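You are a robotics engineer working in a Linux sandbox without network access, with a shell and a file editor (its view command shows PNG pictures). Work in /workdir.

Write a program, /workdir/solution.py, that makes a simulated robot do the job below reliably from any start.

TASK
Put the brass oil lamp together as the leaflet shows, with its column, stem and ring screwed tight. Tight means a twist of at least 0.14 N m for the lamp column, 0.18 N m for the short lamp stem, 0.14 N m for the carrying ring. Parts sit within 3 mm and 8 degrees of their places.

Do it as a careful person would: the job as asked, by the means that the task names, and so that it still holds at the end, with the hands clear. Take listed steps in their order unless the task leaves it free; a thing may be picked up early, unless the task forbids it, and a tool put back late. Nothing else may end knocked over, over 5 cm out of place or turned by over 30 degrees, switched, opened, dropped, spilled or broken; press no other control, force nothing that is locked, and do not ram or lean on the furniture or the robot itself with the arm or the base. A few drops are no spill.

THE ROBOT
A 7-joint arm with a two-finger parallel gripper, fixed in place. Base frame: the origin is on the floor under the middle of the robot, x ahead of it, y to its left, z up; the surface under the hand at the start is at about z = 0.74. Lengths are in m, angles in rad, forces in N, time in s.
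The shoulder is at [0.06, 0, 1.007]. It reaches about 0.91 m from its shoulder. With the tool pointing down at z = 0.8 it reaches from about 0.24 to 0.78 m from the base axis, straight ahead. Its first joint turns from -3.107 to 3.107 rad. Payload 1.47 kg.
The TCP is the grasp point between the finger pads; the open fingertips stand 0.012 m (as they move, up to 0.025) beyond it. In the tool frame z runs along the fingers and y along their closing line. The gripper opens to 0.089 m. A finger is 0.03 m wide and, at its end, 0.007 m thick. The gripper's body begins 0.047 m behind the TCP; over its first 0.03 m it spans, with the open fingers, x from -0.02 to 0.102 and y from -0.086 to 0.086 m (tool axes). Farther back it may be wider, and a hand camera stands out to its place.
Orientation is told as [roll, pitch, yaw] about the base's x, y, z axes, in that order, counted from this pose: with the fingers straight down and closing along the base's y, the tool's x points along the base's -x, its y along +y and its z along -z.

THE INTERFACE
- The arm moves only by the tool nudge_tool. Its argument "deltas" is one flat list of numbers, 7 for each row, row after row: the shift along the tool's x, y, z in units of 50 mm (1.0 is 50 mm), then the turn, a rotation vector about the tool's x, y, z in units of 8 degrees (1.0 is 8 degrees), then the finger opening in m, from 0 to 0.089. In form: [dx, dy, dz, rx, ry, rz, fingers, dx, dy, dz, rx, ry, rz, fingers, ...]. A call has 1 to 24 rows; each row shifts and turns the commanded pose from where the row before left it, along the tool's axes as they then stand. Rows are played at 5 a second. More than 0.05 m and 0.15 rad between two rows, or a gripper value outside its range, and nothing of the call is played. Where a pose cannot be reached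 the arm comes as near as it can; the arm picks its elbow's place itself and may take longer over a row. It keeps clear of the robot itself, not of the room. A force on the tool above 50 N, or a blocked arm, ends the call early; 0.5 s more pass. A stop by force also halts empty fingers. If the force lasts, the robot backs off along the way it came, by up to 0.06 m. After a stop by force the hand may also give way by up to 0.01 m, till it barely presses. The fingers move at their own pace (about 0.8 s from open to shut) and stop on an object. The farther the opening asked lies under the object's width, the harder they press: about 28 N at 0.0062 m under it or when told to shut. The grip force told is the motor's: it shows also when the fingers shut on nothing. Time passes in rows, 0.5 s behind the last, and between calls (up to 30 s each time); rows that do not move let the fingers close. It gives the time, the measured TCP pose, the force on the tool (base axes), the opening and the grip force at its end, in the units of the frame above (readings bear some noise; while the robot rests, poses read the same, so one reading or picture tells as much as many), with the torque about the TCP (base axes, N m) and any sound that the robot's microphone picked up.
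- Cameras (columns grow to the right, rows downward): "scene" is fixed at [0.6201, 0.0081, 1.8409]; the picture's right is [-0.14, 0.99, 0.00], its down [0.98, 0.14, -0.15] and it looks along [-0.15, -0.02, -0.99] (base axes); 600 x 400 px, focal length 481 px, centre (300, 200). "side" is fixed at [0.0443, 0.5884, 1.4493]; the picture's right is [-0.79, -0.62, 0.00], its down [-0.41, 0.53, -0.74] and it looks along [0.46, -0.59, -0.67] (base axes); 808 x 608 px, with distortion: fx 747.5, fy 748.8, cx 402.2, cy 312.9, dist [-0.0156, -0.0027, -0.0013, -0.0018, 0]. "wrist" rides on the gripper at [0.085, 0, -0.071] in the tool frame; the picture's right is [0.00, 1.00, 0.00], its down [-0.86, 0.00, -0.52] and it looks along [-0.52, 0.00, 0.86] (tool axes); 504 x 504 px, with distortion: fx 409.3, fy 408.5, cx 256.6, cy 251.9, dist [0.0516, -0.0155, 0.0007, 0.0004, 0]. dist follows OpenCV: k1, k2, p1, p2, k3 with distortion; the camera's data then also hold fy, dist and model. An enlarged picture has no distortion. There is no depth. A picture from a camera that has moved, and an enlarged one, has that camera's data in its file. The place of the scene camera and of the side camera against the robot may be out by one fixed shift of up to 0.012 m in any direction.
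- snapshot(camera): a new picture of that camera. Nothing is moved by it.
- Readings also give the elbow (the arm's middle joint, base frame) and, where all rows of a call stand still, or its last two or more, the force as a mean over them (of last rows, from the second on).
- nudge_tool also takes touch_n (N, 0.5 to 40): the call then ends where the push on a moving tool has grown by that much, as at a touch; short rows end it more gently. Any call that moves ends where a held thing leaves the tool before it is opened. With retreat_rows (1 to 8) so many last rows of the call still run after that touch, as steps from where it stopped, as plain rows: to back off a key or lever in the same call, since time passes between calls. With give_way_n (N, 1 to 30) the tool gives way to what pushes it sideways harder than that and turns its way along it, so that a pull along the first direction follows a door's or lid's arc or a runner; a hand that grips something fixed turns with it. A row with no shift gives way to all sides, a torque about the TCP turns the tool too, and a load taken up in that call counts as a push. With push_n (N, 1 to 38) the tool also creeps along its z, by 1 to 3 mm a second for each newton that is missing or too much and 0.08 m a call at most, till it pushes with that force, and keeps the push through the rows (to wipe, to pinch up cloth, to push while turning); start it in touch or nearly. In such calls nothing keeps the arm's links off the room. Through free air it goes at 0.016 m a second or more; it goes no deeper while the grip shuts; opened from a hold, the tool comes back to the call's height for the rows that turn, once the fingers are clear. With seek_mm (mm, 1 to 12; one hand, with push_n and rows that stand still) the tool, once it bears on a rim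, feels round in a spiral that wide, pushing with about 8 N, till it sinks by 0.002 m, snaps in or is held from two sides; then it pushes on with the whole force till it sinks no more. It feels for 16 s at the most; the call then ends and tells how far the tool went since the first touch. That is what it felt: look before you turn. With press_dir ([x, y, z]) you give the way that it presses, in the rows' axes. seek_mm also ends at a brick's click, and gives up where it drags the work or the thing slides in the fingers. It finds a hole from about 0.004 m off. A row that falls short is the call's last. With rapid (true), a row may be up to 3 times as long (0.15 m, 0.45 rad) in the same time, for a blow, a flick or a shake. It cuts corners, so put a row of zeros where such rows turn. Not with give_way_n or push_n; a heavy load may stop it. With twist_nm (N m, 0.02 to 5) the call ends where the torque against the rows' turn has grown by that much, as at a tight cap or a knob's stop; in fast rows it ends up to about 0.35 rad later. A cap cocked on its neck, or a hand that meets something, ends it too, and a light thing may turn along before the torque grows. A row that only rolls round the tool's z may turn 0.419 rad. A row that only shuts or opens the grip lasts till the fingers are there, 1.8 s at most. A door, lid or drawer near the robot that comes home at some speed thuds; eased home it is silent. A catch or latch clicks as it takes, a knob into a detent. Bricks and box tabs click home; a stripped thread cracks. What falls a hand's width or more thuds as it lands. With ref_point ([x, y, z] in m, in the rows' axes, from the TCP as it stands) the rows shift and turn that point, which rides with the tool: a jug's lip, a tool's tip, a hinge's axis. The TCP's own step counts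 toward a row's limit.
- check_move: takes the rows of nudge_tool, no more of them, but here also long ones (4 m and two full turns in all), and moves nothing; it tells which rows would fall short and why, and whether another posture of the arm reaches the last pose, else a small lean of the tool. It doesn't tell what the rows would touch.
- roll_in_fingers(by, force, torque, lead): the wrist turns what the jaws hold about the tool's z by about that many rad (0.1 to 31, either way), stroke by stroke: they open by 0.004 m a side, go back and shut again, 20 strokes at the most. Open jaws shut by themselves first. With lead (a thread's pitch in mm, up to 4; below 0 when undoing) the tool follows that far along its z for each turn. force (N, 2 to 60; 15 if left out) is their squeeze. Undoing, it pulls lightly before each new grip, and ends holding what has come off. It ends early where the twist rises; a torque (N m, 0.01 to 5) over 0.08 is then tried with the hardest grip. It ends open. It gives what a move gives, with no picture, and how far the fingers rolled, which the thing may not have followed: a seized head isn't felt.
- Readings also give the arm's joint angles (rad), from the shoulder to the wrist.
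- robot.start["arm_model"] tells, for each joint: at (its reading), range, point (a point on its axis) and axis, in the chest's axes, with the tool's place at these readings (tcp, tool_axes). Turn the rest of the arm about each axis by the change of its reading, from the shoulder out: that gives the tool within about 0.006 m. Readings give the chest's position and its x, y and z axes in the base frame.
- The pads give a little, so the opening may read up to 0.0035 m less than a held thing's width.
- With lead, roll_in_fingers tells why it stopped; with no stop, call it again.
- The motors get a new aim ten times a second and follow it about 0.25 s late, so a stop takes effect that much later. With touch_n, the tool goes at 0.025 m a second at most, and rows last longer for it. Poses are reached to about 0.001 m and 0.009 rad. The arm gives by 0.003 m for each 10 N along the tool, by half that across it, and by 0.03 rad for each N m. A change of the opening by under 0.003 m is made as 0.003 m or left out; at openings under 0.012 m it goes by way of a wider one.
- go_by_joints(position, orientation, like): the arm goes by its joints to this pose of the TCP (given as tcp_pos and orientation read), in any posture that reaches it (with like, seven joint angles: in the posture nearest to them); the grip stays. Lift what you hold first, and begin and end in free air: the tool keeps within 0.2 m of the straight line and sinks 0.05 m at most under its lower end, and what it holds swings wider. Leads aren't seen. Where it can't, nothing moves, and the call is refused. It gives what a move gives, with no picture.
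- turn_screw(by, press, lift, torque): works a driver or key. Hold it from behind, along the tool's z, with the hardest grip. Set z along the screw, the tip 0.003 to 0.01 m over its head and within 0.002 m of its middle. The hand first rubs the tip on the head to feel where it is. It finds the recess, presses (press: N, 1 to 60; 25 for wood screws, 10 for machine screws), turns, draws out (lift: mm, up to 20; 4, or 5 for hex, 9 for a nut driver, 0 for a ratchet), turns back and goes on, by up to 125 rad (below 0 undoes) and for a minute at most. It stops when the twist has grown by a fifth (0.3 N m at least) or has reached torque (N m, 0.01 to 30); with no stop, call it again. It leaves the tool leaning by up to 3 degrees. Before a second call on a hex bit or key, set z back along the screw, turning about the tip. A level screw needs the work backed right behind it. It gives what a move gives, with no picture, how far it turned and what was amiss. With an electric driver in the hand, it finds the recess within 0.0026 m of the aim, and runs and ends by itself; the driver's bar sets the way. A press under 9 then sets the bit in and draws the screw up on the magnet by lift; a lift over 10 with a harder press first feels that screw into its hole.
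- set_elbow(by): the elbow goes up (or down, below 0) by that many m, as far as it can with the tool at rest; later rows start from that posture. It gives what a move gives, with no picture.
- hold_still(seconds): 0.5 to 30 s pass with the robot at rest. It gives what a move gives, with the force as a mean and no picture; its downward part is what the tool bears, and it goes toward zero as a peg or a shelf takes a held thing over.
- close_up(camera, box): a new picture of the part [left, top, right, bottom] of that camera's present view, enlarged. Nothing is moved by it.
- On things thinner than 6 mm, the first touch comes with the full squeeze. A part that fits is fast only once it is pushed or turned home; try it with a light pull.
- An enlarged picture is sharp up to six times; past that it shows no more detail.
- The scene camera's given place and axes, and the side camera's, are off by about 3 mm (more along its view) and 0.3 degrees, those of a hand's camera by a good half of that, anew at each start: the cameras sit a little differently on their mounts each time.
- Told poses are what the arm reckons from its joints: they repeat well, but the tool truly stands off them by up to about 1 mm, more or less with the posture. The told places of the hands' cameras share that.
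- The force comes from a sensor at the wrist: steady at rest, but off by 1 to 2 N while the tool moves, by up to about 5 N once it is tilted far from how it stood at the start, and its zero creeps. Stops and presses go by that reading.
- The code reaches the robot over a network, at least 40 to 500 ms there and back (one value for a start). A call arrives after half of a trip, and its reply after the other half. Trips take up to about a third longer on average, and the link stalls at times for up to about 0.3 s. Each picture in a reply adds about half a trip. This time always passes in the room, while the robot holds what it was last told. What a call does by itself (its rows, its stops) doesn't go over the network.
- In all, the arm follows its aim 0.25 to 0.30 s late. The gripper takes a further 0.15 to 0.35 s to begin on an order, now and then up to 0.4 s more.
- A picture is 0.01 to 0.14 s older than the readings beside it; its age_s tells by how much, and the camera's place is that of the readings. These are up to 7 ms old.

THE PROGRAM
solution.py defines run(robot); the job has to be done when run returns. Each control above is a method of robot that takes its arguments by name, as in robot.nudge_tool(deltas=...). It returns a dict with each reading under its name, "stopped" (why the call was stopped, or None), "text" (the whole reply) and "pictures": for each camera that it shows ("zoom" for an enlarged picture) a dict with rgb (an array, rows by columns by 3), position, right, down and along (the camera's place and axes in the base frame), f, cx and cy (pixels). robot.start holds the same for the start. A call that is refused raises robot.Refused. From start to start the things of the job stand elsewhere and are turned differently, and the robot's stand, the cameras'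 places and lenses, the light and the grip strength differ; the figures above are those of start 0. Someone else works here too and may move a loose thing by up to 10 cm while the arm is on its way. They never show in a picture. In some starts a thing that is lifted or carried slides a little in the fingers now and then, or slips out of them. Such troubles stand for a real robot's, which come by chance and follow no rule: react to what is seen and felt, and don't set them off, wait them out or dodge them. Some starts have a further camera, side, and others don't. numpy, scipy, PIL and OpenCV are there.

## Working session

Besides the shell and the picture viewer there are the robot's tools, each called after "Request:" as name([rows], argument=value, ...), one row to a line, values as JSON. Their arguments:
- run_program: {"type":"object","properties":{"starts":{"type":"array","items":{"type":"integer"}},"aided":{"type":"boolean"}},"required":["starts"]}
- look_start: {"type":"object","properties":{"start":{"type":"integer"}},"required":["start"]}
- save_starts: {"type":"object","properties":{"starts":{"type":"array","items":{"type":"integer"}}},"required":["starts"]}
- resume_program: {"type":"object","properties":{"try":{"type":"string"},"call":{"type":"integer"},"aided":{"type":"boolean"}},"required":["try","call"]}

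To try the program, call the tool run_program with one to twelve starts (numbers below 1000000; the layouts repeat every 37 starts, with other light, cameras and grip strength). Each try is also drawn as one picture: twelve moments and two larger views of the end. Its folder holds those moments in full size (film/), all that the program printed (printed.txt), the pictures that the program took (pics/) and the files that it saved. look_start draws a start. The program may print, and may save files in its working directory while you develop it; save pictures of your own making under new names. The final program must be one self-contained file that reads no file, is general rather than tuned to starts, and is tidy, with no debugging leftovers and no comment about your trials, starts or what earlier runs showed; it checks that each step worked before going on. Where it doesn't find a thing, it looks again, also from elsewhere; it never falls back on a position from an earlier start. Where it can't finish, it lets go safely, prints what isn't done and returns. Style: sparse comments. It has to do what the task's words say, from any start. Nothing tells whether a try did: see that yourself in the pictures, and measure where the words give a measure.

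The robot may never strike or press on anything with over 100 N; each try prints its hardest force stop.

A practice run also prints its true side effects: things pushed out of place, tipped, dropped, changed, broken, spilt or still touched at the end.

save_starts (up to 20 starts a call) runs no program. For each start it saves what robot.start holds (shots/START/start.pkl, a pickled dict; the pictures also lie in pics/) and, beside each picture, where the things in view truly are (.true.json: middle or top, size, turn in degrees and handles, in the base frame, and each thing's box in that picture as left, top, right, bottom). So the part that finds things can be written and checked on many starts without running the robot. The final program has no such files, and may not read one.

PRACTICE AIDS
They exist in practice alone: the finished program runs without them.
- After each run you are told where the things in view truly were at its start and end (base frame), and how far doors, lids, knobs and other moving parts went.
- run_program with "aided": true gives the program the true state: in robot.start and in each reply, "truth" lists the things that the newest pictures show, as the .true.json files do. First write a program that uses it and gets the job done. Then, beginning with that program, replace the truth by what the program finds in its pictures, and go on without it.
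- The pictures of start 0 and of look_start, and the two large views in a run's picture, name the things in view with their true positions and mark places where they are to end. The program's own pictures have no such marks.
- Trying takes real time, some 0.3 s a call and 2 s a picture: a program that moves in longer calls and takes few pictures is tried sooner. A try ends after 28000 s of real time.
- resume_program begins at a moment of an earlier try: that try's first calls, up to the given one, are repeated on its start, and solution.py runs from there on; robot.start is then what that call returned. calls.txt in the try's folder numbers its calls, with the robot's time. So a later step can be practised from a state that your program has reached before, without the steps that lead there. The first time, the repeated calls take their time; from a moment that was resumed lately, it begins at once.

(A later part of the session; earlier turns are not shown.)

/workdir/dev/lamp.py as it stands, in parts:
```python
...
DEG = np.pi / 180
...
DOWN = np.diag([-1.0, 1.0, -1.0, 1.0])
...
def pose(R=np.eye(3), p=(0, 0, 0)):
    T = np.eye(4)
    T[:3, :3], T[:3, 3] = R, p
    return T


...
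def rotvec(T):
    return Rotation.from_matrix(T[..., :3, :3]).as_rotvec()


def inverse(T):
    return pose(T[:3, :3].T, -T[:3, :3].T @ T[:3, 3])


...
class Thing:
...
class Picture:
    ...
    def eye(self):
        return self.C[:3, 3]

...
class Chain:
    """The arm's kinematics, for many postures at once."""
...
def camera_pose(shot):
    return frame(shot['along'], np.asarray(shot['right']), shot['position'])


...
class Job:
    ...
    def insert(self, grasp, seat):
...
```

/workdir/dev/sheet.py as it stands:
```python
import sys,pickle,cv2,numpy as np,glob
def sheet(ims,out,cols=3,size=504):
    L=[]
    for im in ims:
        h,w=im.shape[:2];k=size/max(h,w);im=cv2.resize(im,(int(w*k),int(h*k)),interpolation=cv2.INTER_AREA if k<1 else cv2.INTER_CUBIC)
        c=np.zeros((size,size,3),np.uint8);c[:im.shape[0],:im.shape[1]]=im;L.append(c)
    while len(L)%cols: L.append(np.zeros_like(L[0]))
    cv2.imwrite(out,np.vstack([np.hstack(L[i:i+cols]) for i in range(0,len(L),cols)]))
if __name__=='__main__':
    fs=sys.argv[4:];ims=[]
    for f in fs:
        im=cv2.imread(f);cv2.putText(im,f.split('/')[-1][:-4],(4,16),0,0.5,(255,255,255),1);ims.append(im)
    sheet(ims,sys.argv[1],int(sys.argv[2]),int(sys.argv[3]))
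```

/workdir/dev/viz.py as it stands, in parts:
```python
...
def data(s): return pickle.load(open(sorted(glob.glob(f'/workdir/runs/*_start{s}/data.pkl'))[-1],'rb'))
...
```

Request:
run_program(starts=[0])

```text
start 0: the program crashed; ended at 524 s after 348 calls; force stops 0; side effects: lamp wick3 is still touched; picture: runs/019_start0/film.png
truly, at the start (base frame, m): lamp foot middle [0.471, -0.073, 0.762], turned -82.0 degrees; four-beaked oil font middle [0.404, 0.13, 0.758], turned 153.0 degrees; wick holder middle [0.425, 0.27, 0.758], turned -57.0 degrees; wick holder middle [0.636, -0.009, 0.758], turned 161.0 degrees; wick holder middle [0.62, 0.044, 0.758], turned 42.0 degrees; wick holder middle [0.595, -0.015, 0.758], turned -99.0 degrees; font lid middle [0.452, 0.348, 0.75], turned -162.0 degrees; lamp shade middle [0.455, -0.234, 0.793], turned -62.0 degrees; lamp shade middle [0.497, -0.313, 0.793], turned -62.0 degrees; lamp column middle [0.629, -0.176, 0.755], turned 49.0 degrees; short lamp stem middle [0.588, -0.454, 0.754], turned -133.0 degrees; carrying ring middle [0.342, -0.364, 0.748], turned 68.0 degrees; wick block middle [0.59, 0.23, 0.749], turned -90.0 degrees; leaflet middle [0.849, 0.042, 0.873], turned -91.0 degrees; shade block middle [0.476, -0.273, 0.751], turned -62.0 degrees; peg board middle [0.621, -0.302, 0.751], turned -82.0 degrees
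truly, at the end (base frame, m): lamp foot middle [0.47, -0.078, 0.762], turned -88.0 degrees; four-beaked oil font middle [0.471, -0.078, 0.85], turned 62.0 degrees; wick holder middle [0.623, -0.131, 0.748], turned -170.0 degrees; wick holder middle [0.636, -0.009, 0.758], turned 161.0 degrees; wick holder middle [0.432, -0.006, 0.899], turned 37.0 degrees; wick holder middle [0.684, 0.102, 0.758], turned -45.0 degrees; font lid middle [0.47, -0.078, 0.876], turned 146.0 degrees; lamp shade middle [0.455, -0.234, 0.793], turned -62.0 degrees; lamp shade middle [0.497, -0.313, 0.793], turned -62.0 degrees; lamp column middle [0.47, -0.078, 0.835], turned 41.0 degrees; short lamp stem middle [0.47, -0.078, 0.917], turned 12.0 degrees; carrying ring middle [0.47, -0.078, 0.969], turned -175.0 degrees; shade block middle [0.476, -0.273, 0.751], turned -62.0 degrees; wick block middle [0.59, 0.23, 0.749], turned -90.0 degrees; peg board middle [0.621, -0.302, 0.751], turned -82.0 degrees; leaflet middle [0.849, 0.042, 0.873], turned -91.0 degrees
 0.343] [ 0.062 -0.127 -0.013] 0.015 #53
 493.5 c323 target 0.3491 [-0.646  1.168 -0.162] [0.006 0.015 0.547] #54
 493.5 c323 SETBACK the lamp is not where it was 
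 501.4 c327 stopped: stopped in row 7: the force on the tool changed by as much as was asked; the commanded pose now lies on the row's line, as far along as the tool got [-0.5 -0.3  0.3] [ 0.05 -0.05  0.  ] 
 507.0 c332 locate wick holder 0.9038 [0.618 0.042 0.759] 0.0547 #55
 507.0 c332 plan wick holder 1.293 13 
 510.5 c335 pick wick holder 0.936 [-0.043  0.868  0.712] lean 0.1719 [0.    0.008] 0.015 [ 0.093  0.463 -0.019  1.843  0.016  0.836  0.328] #56
 515.6 c338 shut 0.0153 27.7 [-0.2 -0.4  0.4] [ 0.408 -0.268  0.323] 
 517.4 c340 hold wick holder 0.8126 False [-0.362  1.144 -0.798] [ 1.052  0.035 -0.003] 0.0153 #57
 521.7 c344 hold wick holder 0.8586 True [ 0.256 -0.313  0.12 ] [ 0.185  0.013 -0.003] 0.015 #58
 523.4 c348 hold wick holder 0.7947 False [ 3.103  0.393 -2.658] [  0.018 -19.019   0.043] 0.015 #59
 523.4 c348 target 0.16 [ 1.896 -0.878  0.118] [ 0.026  0.021 -0.559] #60
 523.4 c348 SETBACK the lamp is not where it was 
Traceback (most recent call last):
  File "solution.py", line 1614, in mount
    self.place(grasp, seat)
    ~~~~~~~~~~^^^^^^^^^^^^^
  File "solution.py", line 1521, in place
    seat = self.aim(grasp, seat)
  File "solution.py", line 1490, in aim
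    self.sight_target(thing.kind, pics, seat)
    ~~~~~~~~~~~~~~~~~^^^^^^^^^^^^^^^^^^^^^^^^
  File "solution.py", line 1468, in sight_target
    raise Setback('the lamp is not where it was')
<run_path>.Setback: the lamp is not where it was

During handling of the above exception, another exception occurred:

Traceback (most recent call last):
  File "solution.py", line 1687, in run
    if 'arm_model' in robot.start: return _run(robot)
                                          ~~~~^^^^^^^
  File "solution.py", line 1638, in run
    job.mount(kind)
    ~~~~~~~~~^^^^^^
  File "solution.py", line 1682, in _saving
    return _mount(self, kind)
  File "solution.py", line 1623, in mount
    self.put_down(grasp)
    ~~~~~~~~~~~~~^^^^^^^
  File "solution.py", line 1423, in put_down
    raise Setback(f'there is no place to put the {thing.kind} down')
<run_path>.Setback: there is no place to put the wick holder down
```

```bash
cd /workdir/runs/019_start0; cut -c1-230 printed.txt | head -230
```

```text
  12.2 c17 survey; missing [] #1
  21.0 c22 locate foot 0.9733 [ 0.47  -0.073  0.765] 0.06022 #2
  45.9 c34 lens 0.9755 [0.973 0.983 0.99  0.975 0.976 0.963] [-0.821  0.055 -0.049] [-0.117  0.065 -0.13 ] [ 0.47  -0.074  0.74 ] [-0.002  0.01   0.   ] 
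  45.9 c34 ===== column 
  48.7 c37 locate column 0.939 [ 0.628 -0.178  0.758] 92.58 #3
  48.7 c37 plan column 2.092 13 
  53.2 c40 pick column 0.6636 [ 0.067  0.363 -0.896] lean 22.52 [0.004 0.011] 0.035 [-0.34   0.906  0.017  1.089  0.063  1.532  0.188] #4
  58.4 c43 shut 0.0337 27.3 [0.  1.5 0.7] [-0.234 -0.441  0.154] 
  60.2 c45 hold column 0.8178 True [ 0.5    0.495 -0.809] [-0.339 -0.017 -0.902] 0.0337 #5
  64.8 c48 hold column 0.8824 False [ 3.007 -0.875  0.858] [-0.192  0.327 -0.036] 0.0337 #6
  66.3 c50 hold column 0.9469 True [ 0.051  0.012 -0.04 ] [ 0.004 -0.05   0.036] 0.0337 #7
  68.0 c54 hold column 0.8963 True [0.092 0.045 0.147] [-0.01   0.087 -0.009] 0.0337 #8
  68.0 c54 target 0.954 [0.29  0.504 1.702] [-0.     0.001  0.   ] #9
  73.0 c57 stopped: stopped in row 10: the force on the tool changed by as much as was asked; the commanded pose now lies on the row's line, as far along as the tool got [ 0.5  0.  -4.2] [0.05 0.   0.  ] 
  73.0 c57 sink 0.01275 1.238 [ 0.5  0.  -4.2] [0.05 0.   0.  ] 
  95.4 c67 twist 5.49 5.491 [ 0.04 -0.03 -0.02] [0.3 0.7 0.4] [ 0.471 -0.073  0.857] 0.0316 2.798 
 106.6 c72 twist 5.598 5.608 [0.11 0.01 0.03] [-0.1  0.3  2.9] [ 0.471 -0.073  0.855] 0.032 2.806 
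 118.1 c77 twist 5.6 5.6 [ 0.05 -0.01 -0.04] [ 1.  -2.3  0.3] [ 0.471 -0.073  0.853] 0.0316 2.801 
 127.5 c82 stopped: stopped in row 8: the torque grew by the amount asked; the commanded pose is now the measured one [-0.8 -0.1  0.5] [ 0.08  0.08 -0.14] 
 127.5 c82 twist 5.61 1.943 [ 0.08  0.08 -0.14] [-0.8 -0.1  0.5] [ 0.471 -0.073  0.852] 0.0316 -0.862 
 135.4 c86 stopped: stopped in row 8: the torque grew by the amount asked; the commanded pose is now the measured one [ 0.7 -1.   0.7] [ 0.05 -0.01 -0.13] 
 135.4 c86 twist 1 0.173 [ 0.05 -0.01 -0.13] [ 0.7 -1.   0.7] [ 0.47  -0.074  0.853] 0.0316 -0.698 
 139.4 c89 screwed 18.82 0.7737 
 143.2 c92 confirm column 0.8863 [-1.183 -0.529  1.359] [0.006 0.163 0.   ] #10
 143.2 c92 ===== font 
 145.1 c95 locate font 0.8999 [0.404 0.129 0.76 ] 0.05966 #11
 145.1 c95 plan font 0.6373 0 
 148.9 c98 pick font 0.8855 [ 0.073 -0.213  0.371] lean 10.09 [0.    0.014] 0.08 [ 0.246  0.019  0.038  2.47   0.173  0.785 -2.519] #12
 154.6 c101 shut 0.0799 27.8 [ 0.7 -1.   3.4] [ 0.325 -0.426  0.818] 
 156.4 c103 hold font 0.938 True [ 0.541 -1.164  0.388] [-0.041 -0.121 -0.124] 0.0799 #13
 159.2 c106 hold font 0.8709 True [-1.661  0.21  -0.256] [-0.005  0.137  0.122] 0.0799 #14
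 160.9 c110 hold font 0.8817 True [-0.183  0.018 -0.568] [-0.044 -0.097 -0.006] 0.0799 #15
 160.9 c110 target 0.8547 [-0.644 -0.947  0.507] [ 0. -0. -0.] #16
 166.7 c113 sink 0.015 54.71 [-1.1  0.1  0.2] [ 0.01  0.   -0.02] 
 167.8 c114 stopped: stopped in row 3: the force on the tool changed by as much as was asked; the commanded pose now lies on the row's line, as far along as the tool got [-0.2 -0.4 -3.2] [ 0.05  0.   -0.01] 
 167.8 c114 sink 0.05671 53.61 [-0.2 -0.4 -3.2] [ 0.05  0.   -0.01] 
 173.3 c115 stopped: stopped in row 23: the force on the tool changed by as much as was asked; the commanded pose now lies on the row's line, as far along as the tool got [-0.8 -0.7 -2.7] [ 0.06 -0.02 -0.01] 
 173.3 c115 sink 0.05561 0.609 [-0.8 -0.7 -2.7] [ 0.06 -0.02 -0.01] 
 178.4 c119 confirm font 0.8139 [ 0.246  0.641 -0.111] [-0.     0.152 -0.46 ] #17
 178.4 c119 ===== lid 
 181.2 c122 locate lid 0.9608 [0.452 0.347 0.752] 0.02824 #18
 181.2 c122 plan lid 0.8508 0 
 185.4 c125 pick lid 0.9627 [-0.06   0.066 -0.171] lean 0.2562 [0.    0.008] 0.024 [ 0.71   0.36   0.016  2.005 -0.003  0.778 -2.416] #19
 190.5 c128 shut 0.0221 27.8 [0.2 0.  0.4] [-0.547 -0.098  0.163] 
 192.3 c130 hold lid 0.9644 True [ 0.125 -0.991 -0.517] [ 0.126 -0.05   0.   ] 0.0221 #20
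 196.9 c133 hold lid 0.9616 True [-1.05  -0.218 -0.254] [-0.027  0.009 -0.   ] 0.0221 #21
 199.4 c137 hold lid 0.8415 True [ 0.225 -0.145 -0.039] [-0.004  0.035 -0.   ] 0.0221 #22
 199.4 c137 target 0.9549 [-0.057  0.114  0.246] [-0.  0.  0.] #23
 205.2 c140 sink 0.015 20.08 [-1.2  0.1  2.6] [ 0.01 -0.04  0.  ] 
 206.3 c141 stopped: stopped in row 3: the force on the tool changed by as much as was asked; the commanded pose now lies on the row's line, as far along as the tool got [-0.1  0.1 -0.7] [ 0.   -0.01  0.  ] 
 206.3 c141 sink 0.02208 19.58 [-0.1  0.1 -0.7] [ 0.   -0.01  0.  ] 
 209.0 c142 stopped: stopped in row 9: the force on the tool changed by as much as was asked; the commanded pose now lies on the row's line, as far along as the tool got [0.3 0.2 1.2] [-0.01  0.06  0.  ] 
 209.0 c142 sink 0.02158 0.1792 [0.3 0.2 1.2] [-0.01  0.06  0.  ] 
 213.6 c146 confirm lid 0.9394 [ 0.027  0.505 -0.716] [0.041 0.144 0.   ] #24
 213.6 c146 ===== stem 
 217.1 c149 locate stem 1 [ 0.587 -0.455  0.756] 88.08 #25
 217.1 c149 plan stem 1.588 3 
 220.1 c152 pick stem 0.9773 [ 0.017 -0.009  0.002] lean 7.964 [-0.004  0.011] 0.027 [-0.696  0.841 -0.021  1.274  0.002  0.888  0.103] #26
 225.5 c155 shut 0.0269 27.7 [-0.6  0.   0.5] [ 0.116 -0.264 -0.359] 
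 227.3 c157 hold stem 0.8658 True [0.411 1.283 0.195] [ 0.071  0.05  -0.383] 0.0269 #27
 232.7 c162 hold stem 0.8967 False [-1.208 -1.886  1.906] [ 0.017  0.028 -0.195] 0.0269 #28
 234.2 c164 hold stem 0.9032 True [0.139 0.451 0.055] [-0.004 -0.076  0.025] 0.0269 #29
 235.9 c168 hold stem 0.9116 True [-0.072 -0.103 -0.116] [-0.002  0.026  0.01 ] 0.0269 #30
 235.9 c168 target 0.7201 [-1.034 -2.197  0.219] [ 0. -0.  0.] #31
 240.2 c171 stopped: stopped in row 6: the force on the tool changed by as much as was asked; the commanded pose now lies on the row's line, as far along as the tool got [-0.1 -0.2  0.5] [ 0.09 -0.02  0.04] 
 240.2 c171 sink 0.01225 7.443 [-0.1 -0.2  0.5] [ 0.09 -0.02  0.04] 
 247.9 c172 stopped: stopped in row 2: it sank and bears again, or is held from two sides; the commanded pose is now the measured one [ 0.4 -0.1  0.1] [ 0.    0.01 -0.01] 
 247.9 c172 seek -1.182 [ 1.958  2.967 -1.182] time_s: 247.9
tcp_pos: [0.4792, -0.0595, 0.9149]
orientation: [0.028, -1.4, -2.124]
ft_force: [0.4, -0.1, 0.1]
mean force: [-0.37, -0.51, 5.98]
wrist_torque: [0.0, 0.01, -0.01]
grip_width: 0.0269
grip_force: 27.9
joint angles: [0.323, 0.681, -0.012, 1.655, -0.805, 1.99, -0.557]
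elbow: [0.2742, 0.071 
 267.6 c182 twist 5.493 5.485 [-0.02 -0.18  0.01] [2.4 5.1 1.1] [ 0.471 -0.073  0.935] 0.0265 2.756 
 279.4 c187 twist 5.547 5.545 [0.02 0.   0.02] [2.6 3.8 1.3] [ 0.471 -0.073  0.934] 0.0265 2.756 
 291.4 c192 twist 5.551 5.549 [0.04 0.   0.03] [2.6 4.  1.3] [ 0.47  -0.074  0.932] 0.0269 2.749 
 301.7 c197 stopped: stopped in row 9: the torque grew by the amount asked; the commanded pose is now the measured one [-0.3 -2.7  0.4] [ 0.03  0.02 -0.08] 
 301.7 c197 twist 5.547 2.419 [ 0.03  0.02 -0.08] [-0.3 -2.7  0.4] [ 0.471 -0.075  0.931] 0.0258 -0.353 
 309.9 c201 stopped: stopped in row 11: the torque grew by the amount asked; the commanded pose is now the measured one [0.1 0.2 0.2] [ 0.03  0.   -0.22] 
 309.9 c201 twist 1 0.2162 [ 0.03  0.   -0.22] [0.1 0.2 0.2] [ 0.469 -0.076  0.931] 0.0258 -0.14 
 313.7 c204 screwed 19.21 0.8886 
 317.4 c206 confirm stem 0.837 [-0.511 -0.08   0.158] [-0.051 -0.029 -0.   ] #32
 317.4 c206 ===== ring 
 320.0 c209 locate ring 0.9597 [ 0.341 -0.365  0.75 ] 97.64 #33
 320.0 c209 plan ring 5.863 13 
 325.3 c212 pick ring 0.9498 [0.134 0.195 0.806] lean 2.644 [-0.008  0.005] 0.0475 [-0.838  0.213 -0.059  2.267  0.021  0.616 -0.536] #34
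 331.0 c215 shut 0.0479 28.4 [-0.1  0.   0.2] [-0.55   0.789 -0.23 ] 
 332.8 c217 hold ring 0.9898 True [ 0.283  0.8   -0.222] [-0.19   0.099  0.504] 0.0479 #35
 339.5 c221 hold ring 0.9487 False [ 1.467 -2.295  0.375] [0.365 0.376 0.641] 0.0479 #36
 341.0 c223 hold ring 0.9834 True [0.274 0.056 0.317] [-0.03   0.076 -0.082] 0.0479 #37
 342.6 c227 hold ring 0.9883 True [-0.175  0.086 -0.443] [-0.017 -0.083  0.015] 0.0479 #38
 342.6 c227 target 1 [ 0.43  -1.903  0.002] [0. 0. 0.] #39
 348.5 c230 stopped: stopped in row 11: the force on the tool changed by as much as was asked; the commanded pose now lies on the row's line, as far along as the tool got [-0.5 -0.4  0.9] [-0.08 -0.02 -0.01] 
 348.5 c230 sink 0.01275 -0.7131 [-0.5 -0.4  0.9] [-0.08 -0.02 -0.01] 
 366.7 c240 twist 2.985 2.982 [0.18 0.   0.02] [1.  3.1 0.3] [ 0.47  -0.076  0.999] 0.0075 2.761 
 376.3 c245 twist 3.133 3.129 [-0.06  0.04  0.02] [2.2 3.1 0. ] [ 0.471 -0.076  0.998] 0.0075 2.754 
 386.1 c250 twist 3.142 3.139 [0.   0.04 0.02] [2.7 3.9 0.1] [ 0.471 -0.076  0.997] 0.0075 2.756 
 396.2 c255 twist 3.139 3.133 [0.09 0.   0.01] [4.5 2.8 0. ] [ 0.471 -0.076  0.996] 0.0075 2.749 
 406.6 c260 twist 3.146 3.146 [0.05 0.11 0.02] [4.3 3.3 0.3] [ 0.471 -0.076  0.996] 0.0075 2.758 
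 416.7 c265 stopped: stopped in row 9: the torque grew by the amount asked; the commanded pose is now the measured one [ 1.7 -2.4  0.1] [-0.01  0.05 -0.14] 
 416.7 c265 twist 3.139 3.084 [-0.01  0.05 -0.14] [ 1.7 -2.4  0.1] [ 0.471 -0.078  0.994] 0.0075 2.707 
 426.7 c270 stopped: stopped in row 7: the torque grew by the amount asked; the commanded pose is now the measured one [ 0.  -1.   0.3] [ 0.09 -0.01 -0.15] 
 426.7 c270 twist 1 0.139 [ 0.09 -0.01 -0.15] [ 0.  -1.   0.3] [ 0.469 -0.078  0.994] 0.0075 -0.262 
 430.9 c273 screwed 18.75 0.9387 
 434.4 c275 confirm ring 0.9767 [-0.846 -0.684 -0.434] [0.073 0.052 0.031] #40
 434.4 c275 ===== wick holder 
 437.4 c278 locate wick holder 0.9751 [0.424 0.269 0.759] 0.09426 #41
 437.4 c278 plan wick holder 1.383 13 
 442.2 c281 pick wick holder 0.9945 [ 0.055 -0.136  1.887] lean 0.1621 [0.    0.008] 0.015 [ 0.604  0.155  0.031  2.29  -0.003  0.696 -2.506] #42
 447.4 c284 shut 0.015 28.1 [ 0.2 -0.4  0.2] [0.464 0.982 0.567] 
 449.2 c286 hold wick holder 0.7984 False [-1.851 -1.15   1.339] [-0.375  0.618 -0.109] 0.015 #43
 452.0 c288 hold wick holder 0.735 False [-3.305  0.015  3.604] [ 1.193 -7.816 -0.244] 0.015 #44
 457.4 c292 hold wick holder 0.7121 False [-2.903  0.738  9.314] [ -0.104 -12.306  -0.002] 0.015 #45
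 459.1 c294 hold wick holder 0.6774 True [ 0.005 -0.039  0.182] [-0.009  0.184 -0.001] 0.015 #46
 461.1 c298 hold wick holder 0.6651 True [ 0.088 -0.356  0.247] [-0.043  0.095 -0.014] 0.015 #47
 461.1 c298 target 0.1588 [-1.241 -0.296  0.036] [-0.013 -0.008  0.591] #48
 461.1 c298 SETBACK the lamp is not where it was 
 473.5 c307 locate wick holder 0.9345 [ 0.594 -0.016  0.759] 0.01318 #49
 473.5 c307 plan wick holder 2.049 13 
 479.8 c310 pick wick holder 0.9559 [-0.031  0.157  1.854] lean 9.799 [0.    0.007] 0.015 [-0.01   0.532 -0.021  1.698  0.002  1.082 -0.031] #50
 484.7 c313 shut 0.015 28.2 [-0.4 -0.6 -0.1] [-0.91   0.364 -0.026] 
 486.5 c315 hold wick holder 0.766 False [-0.465  0.233  1.123] [-0.896 -1.056  0.283] 0.015 #51
 491.7 c319 hold wick holder 0.8566 False [ 0.349  0.303 -1.092] [ 1.423  1.139 -0.269] 0.015 #52
 493.5 c323 hold wick holder 0.8189 True [ 0.13  -0.129  0.343] [ 0.062 -0.127 -0.013] 0.015 #53
 493.5 c323 target 0.3491 [-0.646  1.168 -0.162] [0.006 0.015 0.547] #54
 493.5 c323 SETBACK the lamp is not where it was 
 501.4 c327 stopped: stopped in row 7: the force on the tool changed by as much as was asked; the commanded pose now lies on the row's line, as far along as the tool got [-0.5 -0.3  0.3] [ 0.05 -0.05  0.  ] 
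 507.0 c332 locate wick holder 0.9038 [0.618 0.042 0.759] 0.0547 #55
 507.0 c332 plan wick holder 1.293 13 
 510.5 c335 pick wick holder 0.936 [-0.043  0.868  0.712] lean 0.1719 [0.    0.008] 0.015 [ 0.093  0.463 -0.019  1.843  0.016  0.836  0.328] #56
 515.6 c338 shut 0.0153 27.7 [-0.2 -0.4  0.4] [ 0.408 -0.268  0.323] 
 517.4 c340 hold wick holder 0.8126 False [-0.362  1.144 -0.798] [ 1.052  0.035 -0.003] 0.0153 #57
 521.7 c344 hold wick holder 0.8586 True [ 0.256 -0.313  0.12 ] [ 0.185  0.013 -0.003] 0.015 #58
 523.4 c348 hold wick holder 0.7947 False [ 3.103  0.393 -2.658] [  0.018 -19.019   0.043] 0.015 #59
 523.4 c348 target 0.16 [ 1.896 -0.878  0.118] [ 0.026  0.021 -0.559] #60
 523.4 c348 SETBACK the lamp is not where it was 
Traceback (most recent call last):
  File "solution.py", line 1614, in mount
    self.place(grasp, seat)
    ~~~~~~~~~~^^^^^^^^^^^^^
  File "solution.py", line 1521, in place
    seat = self.aim(grasp, seat)
  File "solution.py", line 1490, in aim
    self.sight_target(thing.kind, pics, seat)
    ~~~~~~~~~~~~~~~~~^^^^^^^^^^^^^^^^^^^^^^^^
  File "solution.py", line 1468, in sight_target
    raise Setback('the lamp is not where it was')
<run_path>.Setback: the lamp is not where it was

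During handling of the above exception, another exception occurred:

Traceback (most recent call last):
  File "solution.py", line 1687, in run
    if 'arm_model' in robot.start: return _run(robot)
                                          ~~~~^^^^^^^
  File "solution.py", line 1638, in run
    job.mount(kind)
    ~~~~~~~~~^^^^^^
  File "solution.py", line 1682, in _saving
    return _mount(self, kind)
  File "solution.py", line 1623, in mount
    self.put_down(grasp)
    ~~~~~~~~~~~~~^^^^^^^
  File "solution.py", line 1423, in put_down
    raise Setback(f'there is no place to put the {thing.kind} down')
<run_path>.Setback: there is no place to put the wick holder down
```

View /workdir/runs/019_start0/film.png

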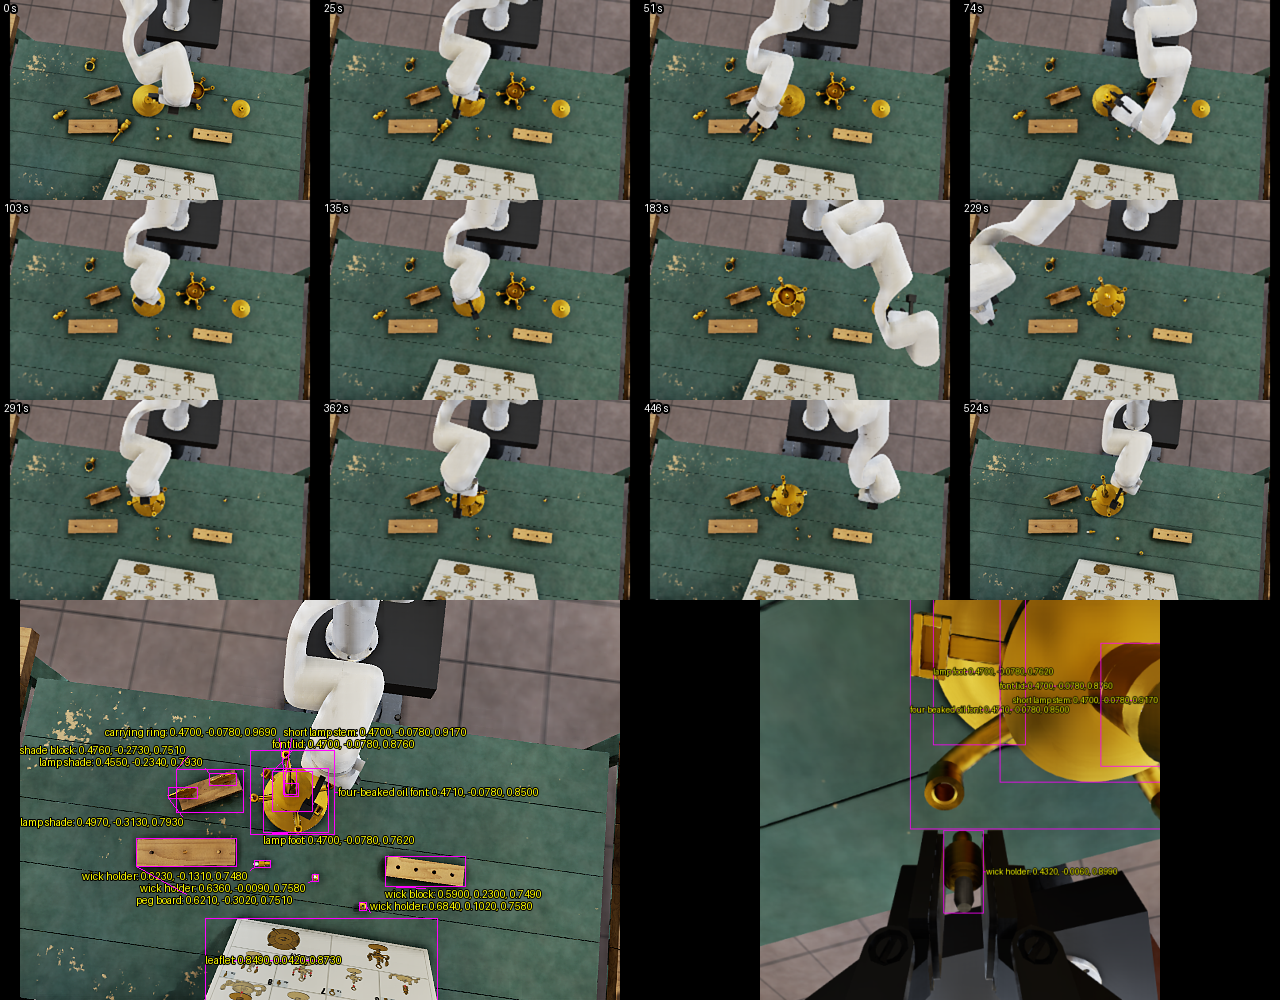

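```bash
cd /workdir; cat > dev/dl.py <<'E'
from viz import *
def loadpic(f):
    d=pickle.load(open(f,'rb'));rgb=cv2.imdecode(d['jpg'],1)
    p=Picture(rgb,d['C'],d['f'],*(d['middle']+0.5),np.unpackbits(d['seen'])[:rgb.shape[0]*rgb.shape[1]].reshape(rgb.shape[:2]));p.tool=d['tool']
    al=[Thing(k,T) for k,T,f in d['all']]
    for t,x in zip(al,d['all']): t.fitted=x[2]
    return p,[Thing(*x) for x in d['shown']],al
def rundir(r): return sorted(glob.glob(f'/workdir/runs/{int(r):03d}_*'))[0]
def pk(r,n): return loadpic(f'{rundir(r)}/dbg/{n:03d}.pkl')
E
cat > dev/show.py <<'E'
import sys,glob
sys.path.insert(0,'/workdir/dev')
from sheet import sheet
import cv2
r=sys.argv[1];d=r if '/' in r else sorted(glob.glob(f'/workdir/runs/{int(r):03d}_*'))[0]
ims=[]
for n in sys.argv[4:]:
    a,b=(n.split('-')+[n])[:2]
    for k in range(int(a),int(b)+1):
        for f in glob.glob(f'{d}/dbg/{k:03d}_*.jpg'):
            im=cv2.imread(f);cv2.putText(im,f.split('/')[-1][:-4],(5,25),0,0.8,(255,255,255),2);ims.append(im)
sheet(ims,'/workdir/view/a.png',int(sys.argv[2]),int(sys.argv[3]))
E
cd dev; python3 - <<'E'
from dl import *
ref=None
for n in range(3,45):
    try: p,sh,al=pk(19,n)
    except Exception as e: continue
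    M=inverse(p.tool)@p.C
    if ref is None: ref=M
    print(n,(M[:3,3]-[0.085,0,-0.071])*1000,rotvec(M@inverse(ref))/DEG)
E
grep -n "close_up" ../runs/019_start0/calls.txt | head -3; python3 show.py 19 4 450 43-48 51 54 57-60
```

```text
3 [-0.3939  0.9344 -1.1609] [-0. -0. -0.]
4 [-1.7922  0.6703 -0.2778] [ 0.0347 -0.1271 -0.0038]
5 [-1.8896  0.8628 -0.6433] [ 0.0087 -0.0187 -0.0477]
6 [ 0.6722 -0.0158  0.8333] [ 0.067   0.0019 -0.0778]
7 [0.7705 0.1412 0.8332] [ 0.1796 -0.0393 -0.0807]
8 [0.7763 0.1252 0.9525] [ 0.1106  0.0192 -0.0515]
9 [0.7763 0.1252 0.9525] [ 0.1106  0.0192 -0.0515]
10 [-0.1324 -1.5392 -0.961 ] [ 0.0792  0.0198 -0.0843]
11 [ 0.1753 -1.6116 -0.7396] [ 0.0816  0.0017 -0.0712]
12 [-0.3806 -1.4805 -1.1871] [ 0.0826 -0.0682 -0.072 ]
13 [ 0.0278 -1.4215 -1.0234] [ 0.1382 -0.0604 -0.116 ]
14 [-1.7517 -1.0431 -1.2256] [ 0.1272 -0.0421 -0.0637]
15 [-1.8347 -1.0694 -1.8458] [ 0.1114 -0.0514 -0.0613]
16 [-1.8521 -1.0692 -1.7474] [ 0.1182 -0.0528 -0.062 ]
17 [-0.2746 -1.4872 -1.0301] [ 0.0655 -0.0226 -0.0371]
18 [ 0.7258 -1.4864 -0.5239] [ 0.1007 -0.0381 -0.0414]
19 [ 0.2826 -1.3427 -1.0029] [ 0.1385 -0.0088 -0.0917]
20 [ 0.0553 -1.1422 -1.0179] [ 0.1432 -0.0326 -0.0773]
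21 [-0.8963 -1.3061 -1.0861] [ 0.1502 -0.1043 -0.0762]
22 [-0.6835 -1.377  -1.1845] [ 0.1683 -0.0811 -0.0512]
23 [-0.7544 -1.4476 -1.1852] [ 0.1632 -0.0811 -0.0427]
24 [-0.7209 -1.1102 -1.3615] [ 0.0983  0.0545 -0.0389]
25 [-0.0256 -0.7441 -1.1563] [ 0.0122 -0.0895 -0.1551]
26 [-1.0349  0.8103 -0.9822] [ 0.0615 -0.0713 -0.0957]
27 [-1.0408  0.9784 -0.7878] [ 0.0001 -0.0736 -0.087 ]
28 [-2.3688 -1.0805  1.121 ] [ 0.0145 -0.0389 -0.072 ]
29 [-2.1261 -0.4777  1.3165] [ 0.0157 -0.1183 -0.0472]
30 [-2.2016 -0.3993  1.1786] [ 0.1643 -0.1126 -0.0441]
31 [-2.1032 -0.4002  1.1963] [ 0.1628 -0.1136 -0.0513]
32 [-0.7043 -1.6248 -1.1661] [ 0.0836 -0.0171 -0.0472]
33 [-1.2951 -0.8169 -1.5723] [ 0.0893 -0.1896 -0.0725]
34 [-1.0752  0.7815 -0.7072] [ 0.0596 -0.1381 -0.0455]
35 [-1.1977  0.81   -1.0536] [ 0.026 -0.053 -0.092]
36 [ 0.4679 -1.1042 -0.3581] [ 0.1884 -0.1073  0.0722]
37 [ 0.6672 -1.1331  0.    ] [ 0.1157 -0.1034  0.0474]
38 [ 0.5364 -1.0618 -0.4236] [ 0.1442 -0.1236  0.0286]
39 [ 0.5364 -1.0618 -0.4236] [ 0.1492 -0.1288  0.0316]
40 [-1.0403 -1.0428 -1.0787] [ 0.0644 -0.0201 -0.0252]
41 [-0.8254 -0.4842 -0.2625] [0.4333 0.3579 0.1193]
42 [ 0.1411 -0.9706 -1.075 ] [0.0881 0.0293 0.0065]
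43 [ 0.0387 -1.2456 -1.0691] [ 0.1423 -0.0527 -0.0194]
44 [-0.905  -1.4058 -1.0314] [ 0.1438 -0.0814 -0.0659]
2:2 1.1 s close_up
3:3 1.2 s close_up
4:4 1.3 s close_up
```

View /workdir/view/a.png

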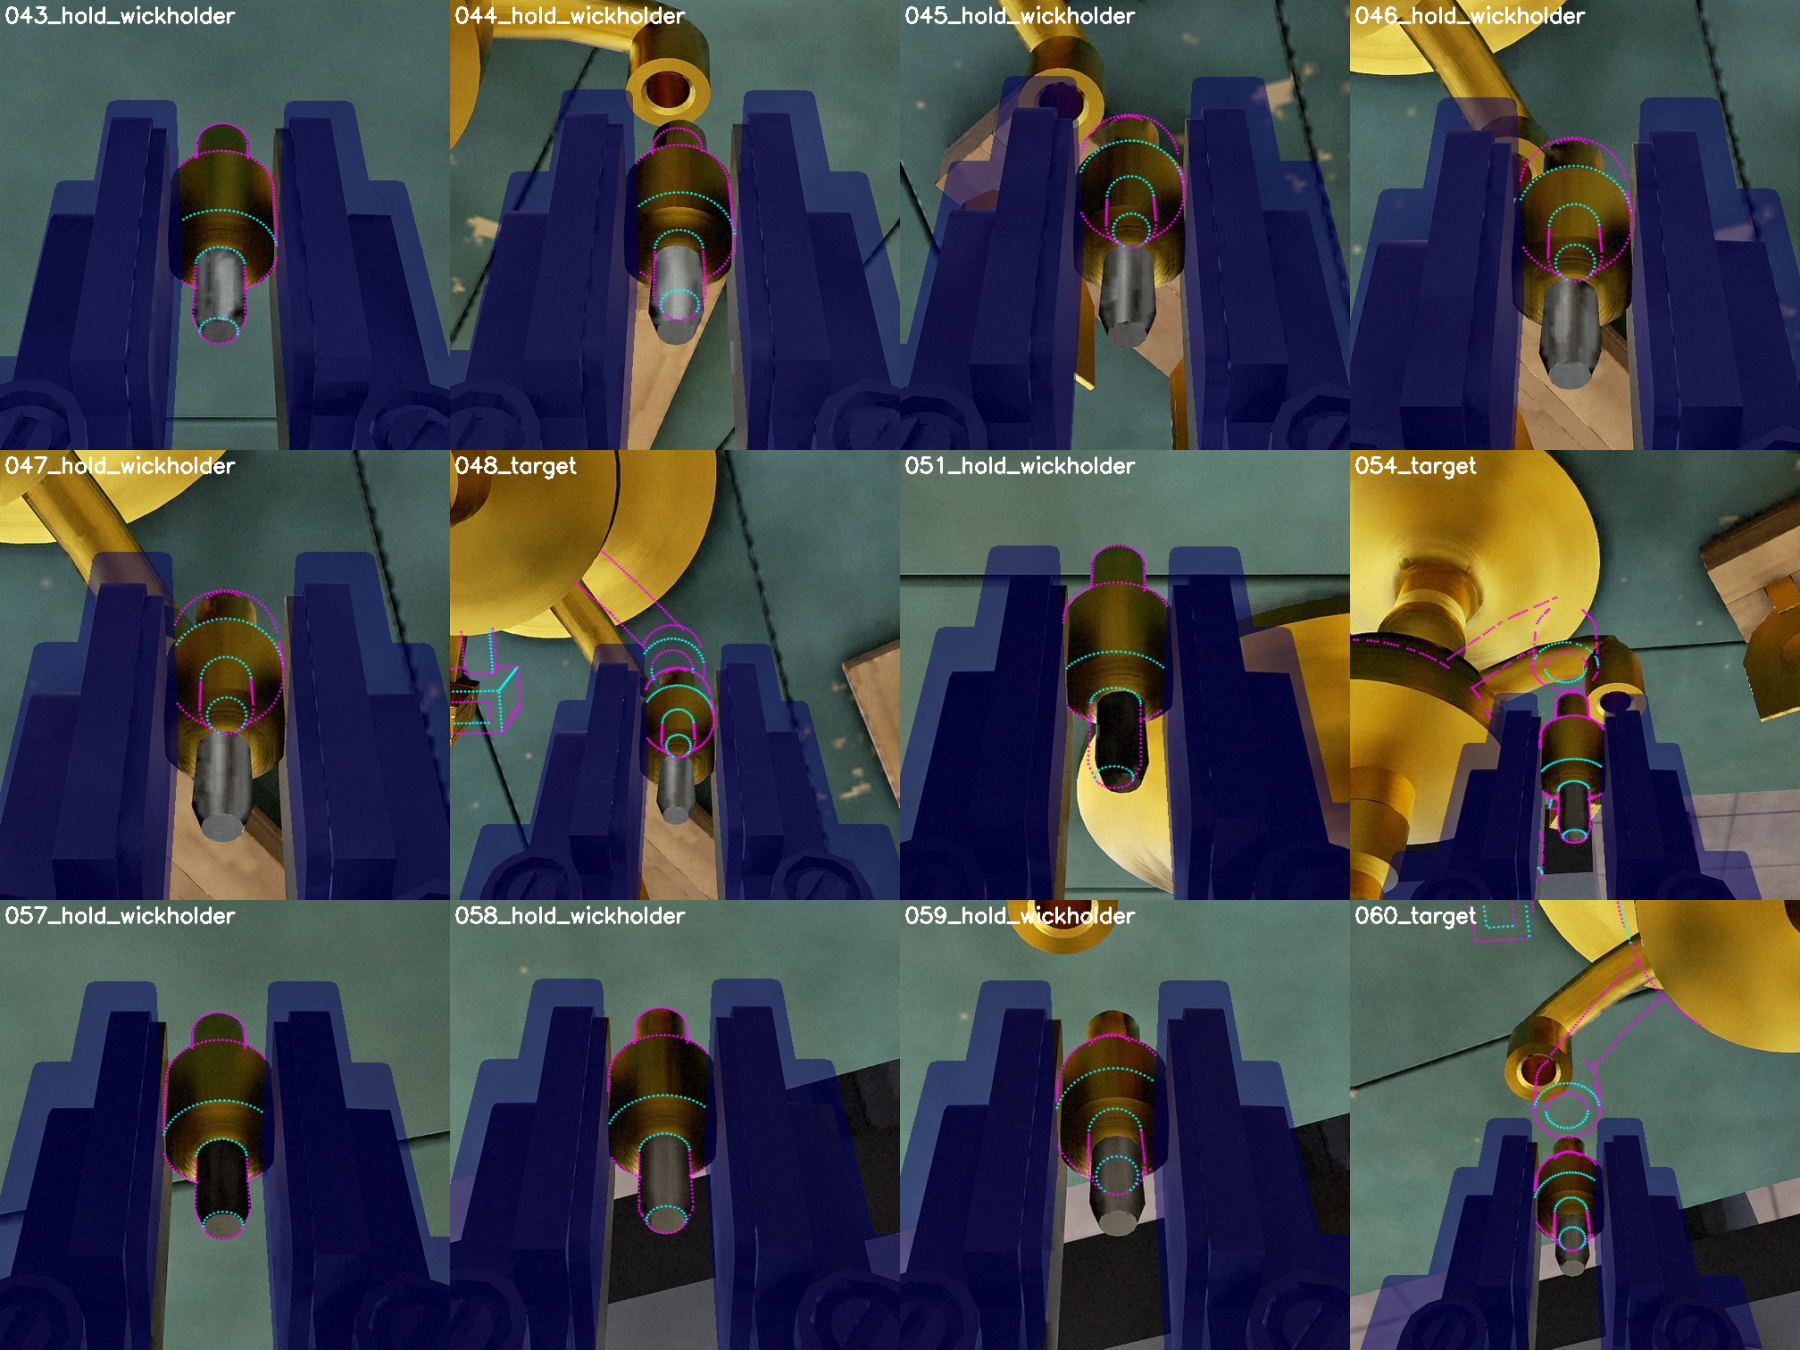

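```bash
cd /workdir/dev; python3 - <<'E'
from dl import *
def go(P):
    A=np.vstack([np.c_[T[:3,:3],np.eye(3)] for T,C in P]);b=np.concatenate([C[:3,3]-T[:3,3] for T,C in P])
    x=np.linalg.lstsq(A,b,rcond=None)[0];r=(b-A@x).reshape(-1,3)*1000
    print('m',x[:3]*1000,'b',x[3:]*1000,'rms',r.std(0),len(P));return r
P=[];N=[]
for n in range(3,61):
    try: p,sh,al=pk(19,n)
    except Exception as e: continue
    P.append((p.tool,p.C));N.append(n)
r=go(P)
for n,x in zip(N,r): print(n,x.round(2),end='; ')
print()
for s in (0,1,3,4,9,13,14):
    D=data(s);P=[(d['tool'],d['C']) for d in D['cal']]+[(d['tool'],d['C']) for k,x,ps in D['looks'] for d in ps]
    print(s,end=' ');go(P)
for s in range(20):
    st=pickle.load(open(f'/workdir/shots/{s}/start.pkl','rb'));ch=Chain(st)
    T=pose(Rotation.from_euler('xyz', st['orientation']).as_matrix(), st['tcp_pos']) @ DOWN
    C=camera_pose(st['pictures']['wrist'])
    print(s,((inverse(T)@C)[:3,3]*1000).round(1),((ch.tool[:3,3]-T[:3,3])*1000).round(1), ((inverse(ch.tool)@C)[:3,3]*1000).round(1),np.array(st['chest position']))
E
```

```text
m [ 84.1409  -0.3481 -70.7786] b [-0.8965 -0.748   1.2608] rms [0.2547 0.2529 0.2781] 58
3 [-0.02 -0.2   0.16]; 4 [-0.2   0.21 -0.44]; 5 [-0.24  0.01 -0.06]; 6 [ 0.04 -0.03 -0.04]; 7 [-0.11  0.01  0.04]; 8 [-0.16 -0.1   0.  ]; 9 [-0.16 -0.1   0.  ]; 10 [-0.24  0.13  0.03]; 11 [-0.08 -0.15  0.09]; 12 [ 0.18 -0.16  0.21]; 13 [-0.18  0.09  0.12]; 14 [-0.08 -0.16  0.  ]; 15 [-0.15 -0.34  0.6 ]; 16 [-0.15 -0.34  0.5 ]; 17 [-0.11  0.17  0.11]; 18 [-0.08 -0.39  0.19]; 19 [-0.24 -0.25 -0.03]; 20 [-0.01 -0.05 -0.02]; 21 [0.25 0.03 0.04]; 22 [0.05 0.13 0.14]; 23 [0.05 0.03 0.14]; 24 [0.07 0.35 0.24]; 25 [1.09 1.09 0.35]; 26 [-0.18  0.2  -0.09]; 27 [-0.29  0.08 -0.29]; 28 [-0.32  0.12  0.06]; 29 [ 0.13 -0.31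 -0.21]; 30 [ 0.26 -0.25 -0.11]; 31 [ 0.26 -0.25 -0.21]; 32 [-0.17 -0.12  0.04]; 33 [-0.16 -0.15  0.05]; 34 [ 0.25 -0.19 -0.32]; 35 [ 0.13 -0.19  0.01]; 36 [ 0.13 -0.06 -0.06]; 37 [0.08 0.28 0.19]; 38 [ 0.15 -0.11 -0.01]; 39 [ 0.15 -0.11 -0.01]; 40 [ 0.11  0.1  -0.18]; 41 [ 1.02  0.52 -0.83]; 42 [-0.1   0.12  0.04]; 43 [ 0.   -0.14  0.04]; 44 [-0.03  0.28  0.01]; 45 [ 0.09 -0.06  0.36]; 46 [-0.16 -0.19  0.25]; 47 [-0.28 -0.07  0.06]; 48 [-0.28  0.03  0.06]; 49 [ 0.1  -0.22 -0.11]; 50 [-0.12  0.12 -0.19]; 51 [ 0.07 -0.01 -0.1 ]; 52 [-0.16  0.12 -0.  ]; 53 [ 0.19  0.39 -0.61]; 54 [ 0.19  0.29 -0.51]; 55 [-0.02 -0.26  0.63]; 56 [ 0.03  0.34 -0.89]; 57 [-0.35 -0.14  0.09]; 58 [-0.08  0.36 -0.08]; 59 [-0.08 -0.24  0.32]; 60 [-0.08 -0.24  0.22]; 
0 m [ 85.0957   0.0636 -71.0153] b [-1.0069 -0.7089  0.9092] rms [0.2146 0.1901 0.175 ] 42
1 m [ 84.9718   0.0655 -70.6567] b [ 0.9674 -1.0437  1.3681] rms [0.2688 0.3071 0.2729] 42
3 m [ 85.1417  -0.0025 -70.8997] b [-1.0565  0.3757  0.9317] rms [0.3245 0.2893 0.2195] 42
4 m [ 84.9827   0.0306 -70.5041] b [ 0.145  -0.928   0.9931] rms [0.221  0.2623 0.2969] 42
9 m [ 85.0264   0.0456 -70.7801] b [ 0.5609 -0.7077  0.8374] rms [0.202  0.3097 0.2271] 42
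13 m [ 85.0332   0.0448 -70.4592] b [0.6017 0.7911 1.2668] rms [0.235  0.2314 0.2164] 42
14 m [ 85.0301  -0.0764 -70.6031] b [-1.1983  0.2444  1.3733] rms [0.2477 0.2434 0.2267] 42
0 [ 86.3  -0.7 -71.9] [ 0.   0.4 -0.1] [ 86.3  -1.  -72. ] [ 0.0001 -0.0001  1.0069]
1 [ 84.3  -0.8 -71.8] [-0.2  0.2  0.1] [ 84.1  -0.9 -71.7] [-0.0002 -0.0001  1.007 ]
2 [ 85.    1.1 -71.9] [-0.2  0.2  0.2] [ 84.8   1.1 -71.8] [-0.0001 -0.      1.007 ]
3 [ 86.4   0.3 -71.8] [-0.1 -0.1 -0.1] [ 86.3   0.4 -71.9] [-0.0001  0.0001  1.007 ]
4 [ 85.3  -0.8 -71.5] [0.1 0.  0.2] [ 85.4  -0.8 -71.2] [ 0.0002 -0.      1.0071]
5 [ 86.4   0.  -71.6] [ 0.  -0.1  0. ] [ 86.4   0.1 -71.6] [-0.      0.0001  1.007 ]
6 [ 85.4   0.5 -71.4] [ 0.  -0.2 -0.1] [ 85.4   0.7 -71.5] [-0.     -0.0001  1.007 ]
7 [ 83.8  -0.5 -71.5] [ 0.1 -0.2 -0.1] [ 83.9  -0.3 -71.6] [-0.0001 -0.      1.0069]
8 [ 84.4   0.5 -71.7] [ 0.1 -0.3 -0.1] [ 84.5   0.9 -71.8] [ 0.     -0.0001  1.007 ]
9 [ 84.4  -0.8 -71.1] [ 0.3 -0.2 -0.2] [ 84.7  -0.7 -71.3] [ 0.0002 -0.0001  1.0069]
10 [ 85.    0.7 -71.4] [-0.1  0.1 -0. ] [ 84.9   0.6 -71.4] [0.     0.0001 1.007 ]
11 [ 85.   -1.  -71.6] [0.  0.  0.2] [ 85.   -0.8 -71.5] [-0.0001 -0.0002  1.007 ]
12 [ 85.4  -1.3 -71.9] [0.1 0.1 0.1] [ 85.5  -1.3 -71.8] [ 0.0001 -0.      1.0071]
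13 [ 84.4   0.5 -71.7] [-0.2 -0.1  0. ] [ 84.1   0.6 -71.7] [-0.0002 -0.      1.007 ]
14 [ 86.3   0.5 -71.8] [ 0.1  0.5 -0.1] [ 86.3   0.1 -72. ] [-0.    -0.     1.007]
15 [ 84.3   0.6 -71.7] [ 0.  -0.1  0.1] [ 84.3   0.7 -71.6] [ 0.0001 -0.      1.0071]
16 [ 84.   -0.5 -71.4] [-0.1 -0.1 -0.1] [ 83.9  -0.4 -71.5] [-0.0001 -0.0002  1.007 ]
17 [ 84.9  -0.9 -71.5] [0.2 0.  0.1] [ 85.1  -0.7 -71.4] [ 0.0002 -0.0001  1.0071]
18 [ 86.    1.1 -71.8] [-0.2  0.  -0.1] [ 85.7   1.1 -72. ] [-0.0001 -0.      1.0069]
19 [ 85.7  -0.8 -71.7] [ 0.  -0.2  0.1] [ 85.7  -0.6 -71.6] [ 0.     -0.0001  1.007 ]
```

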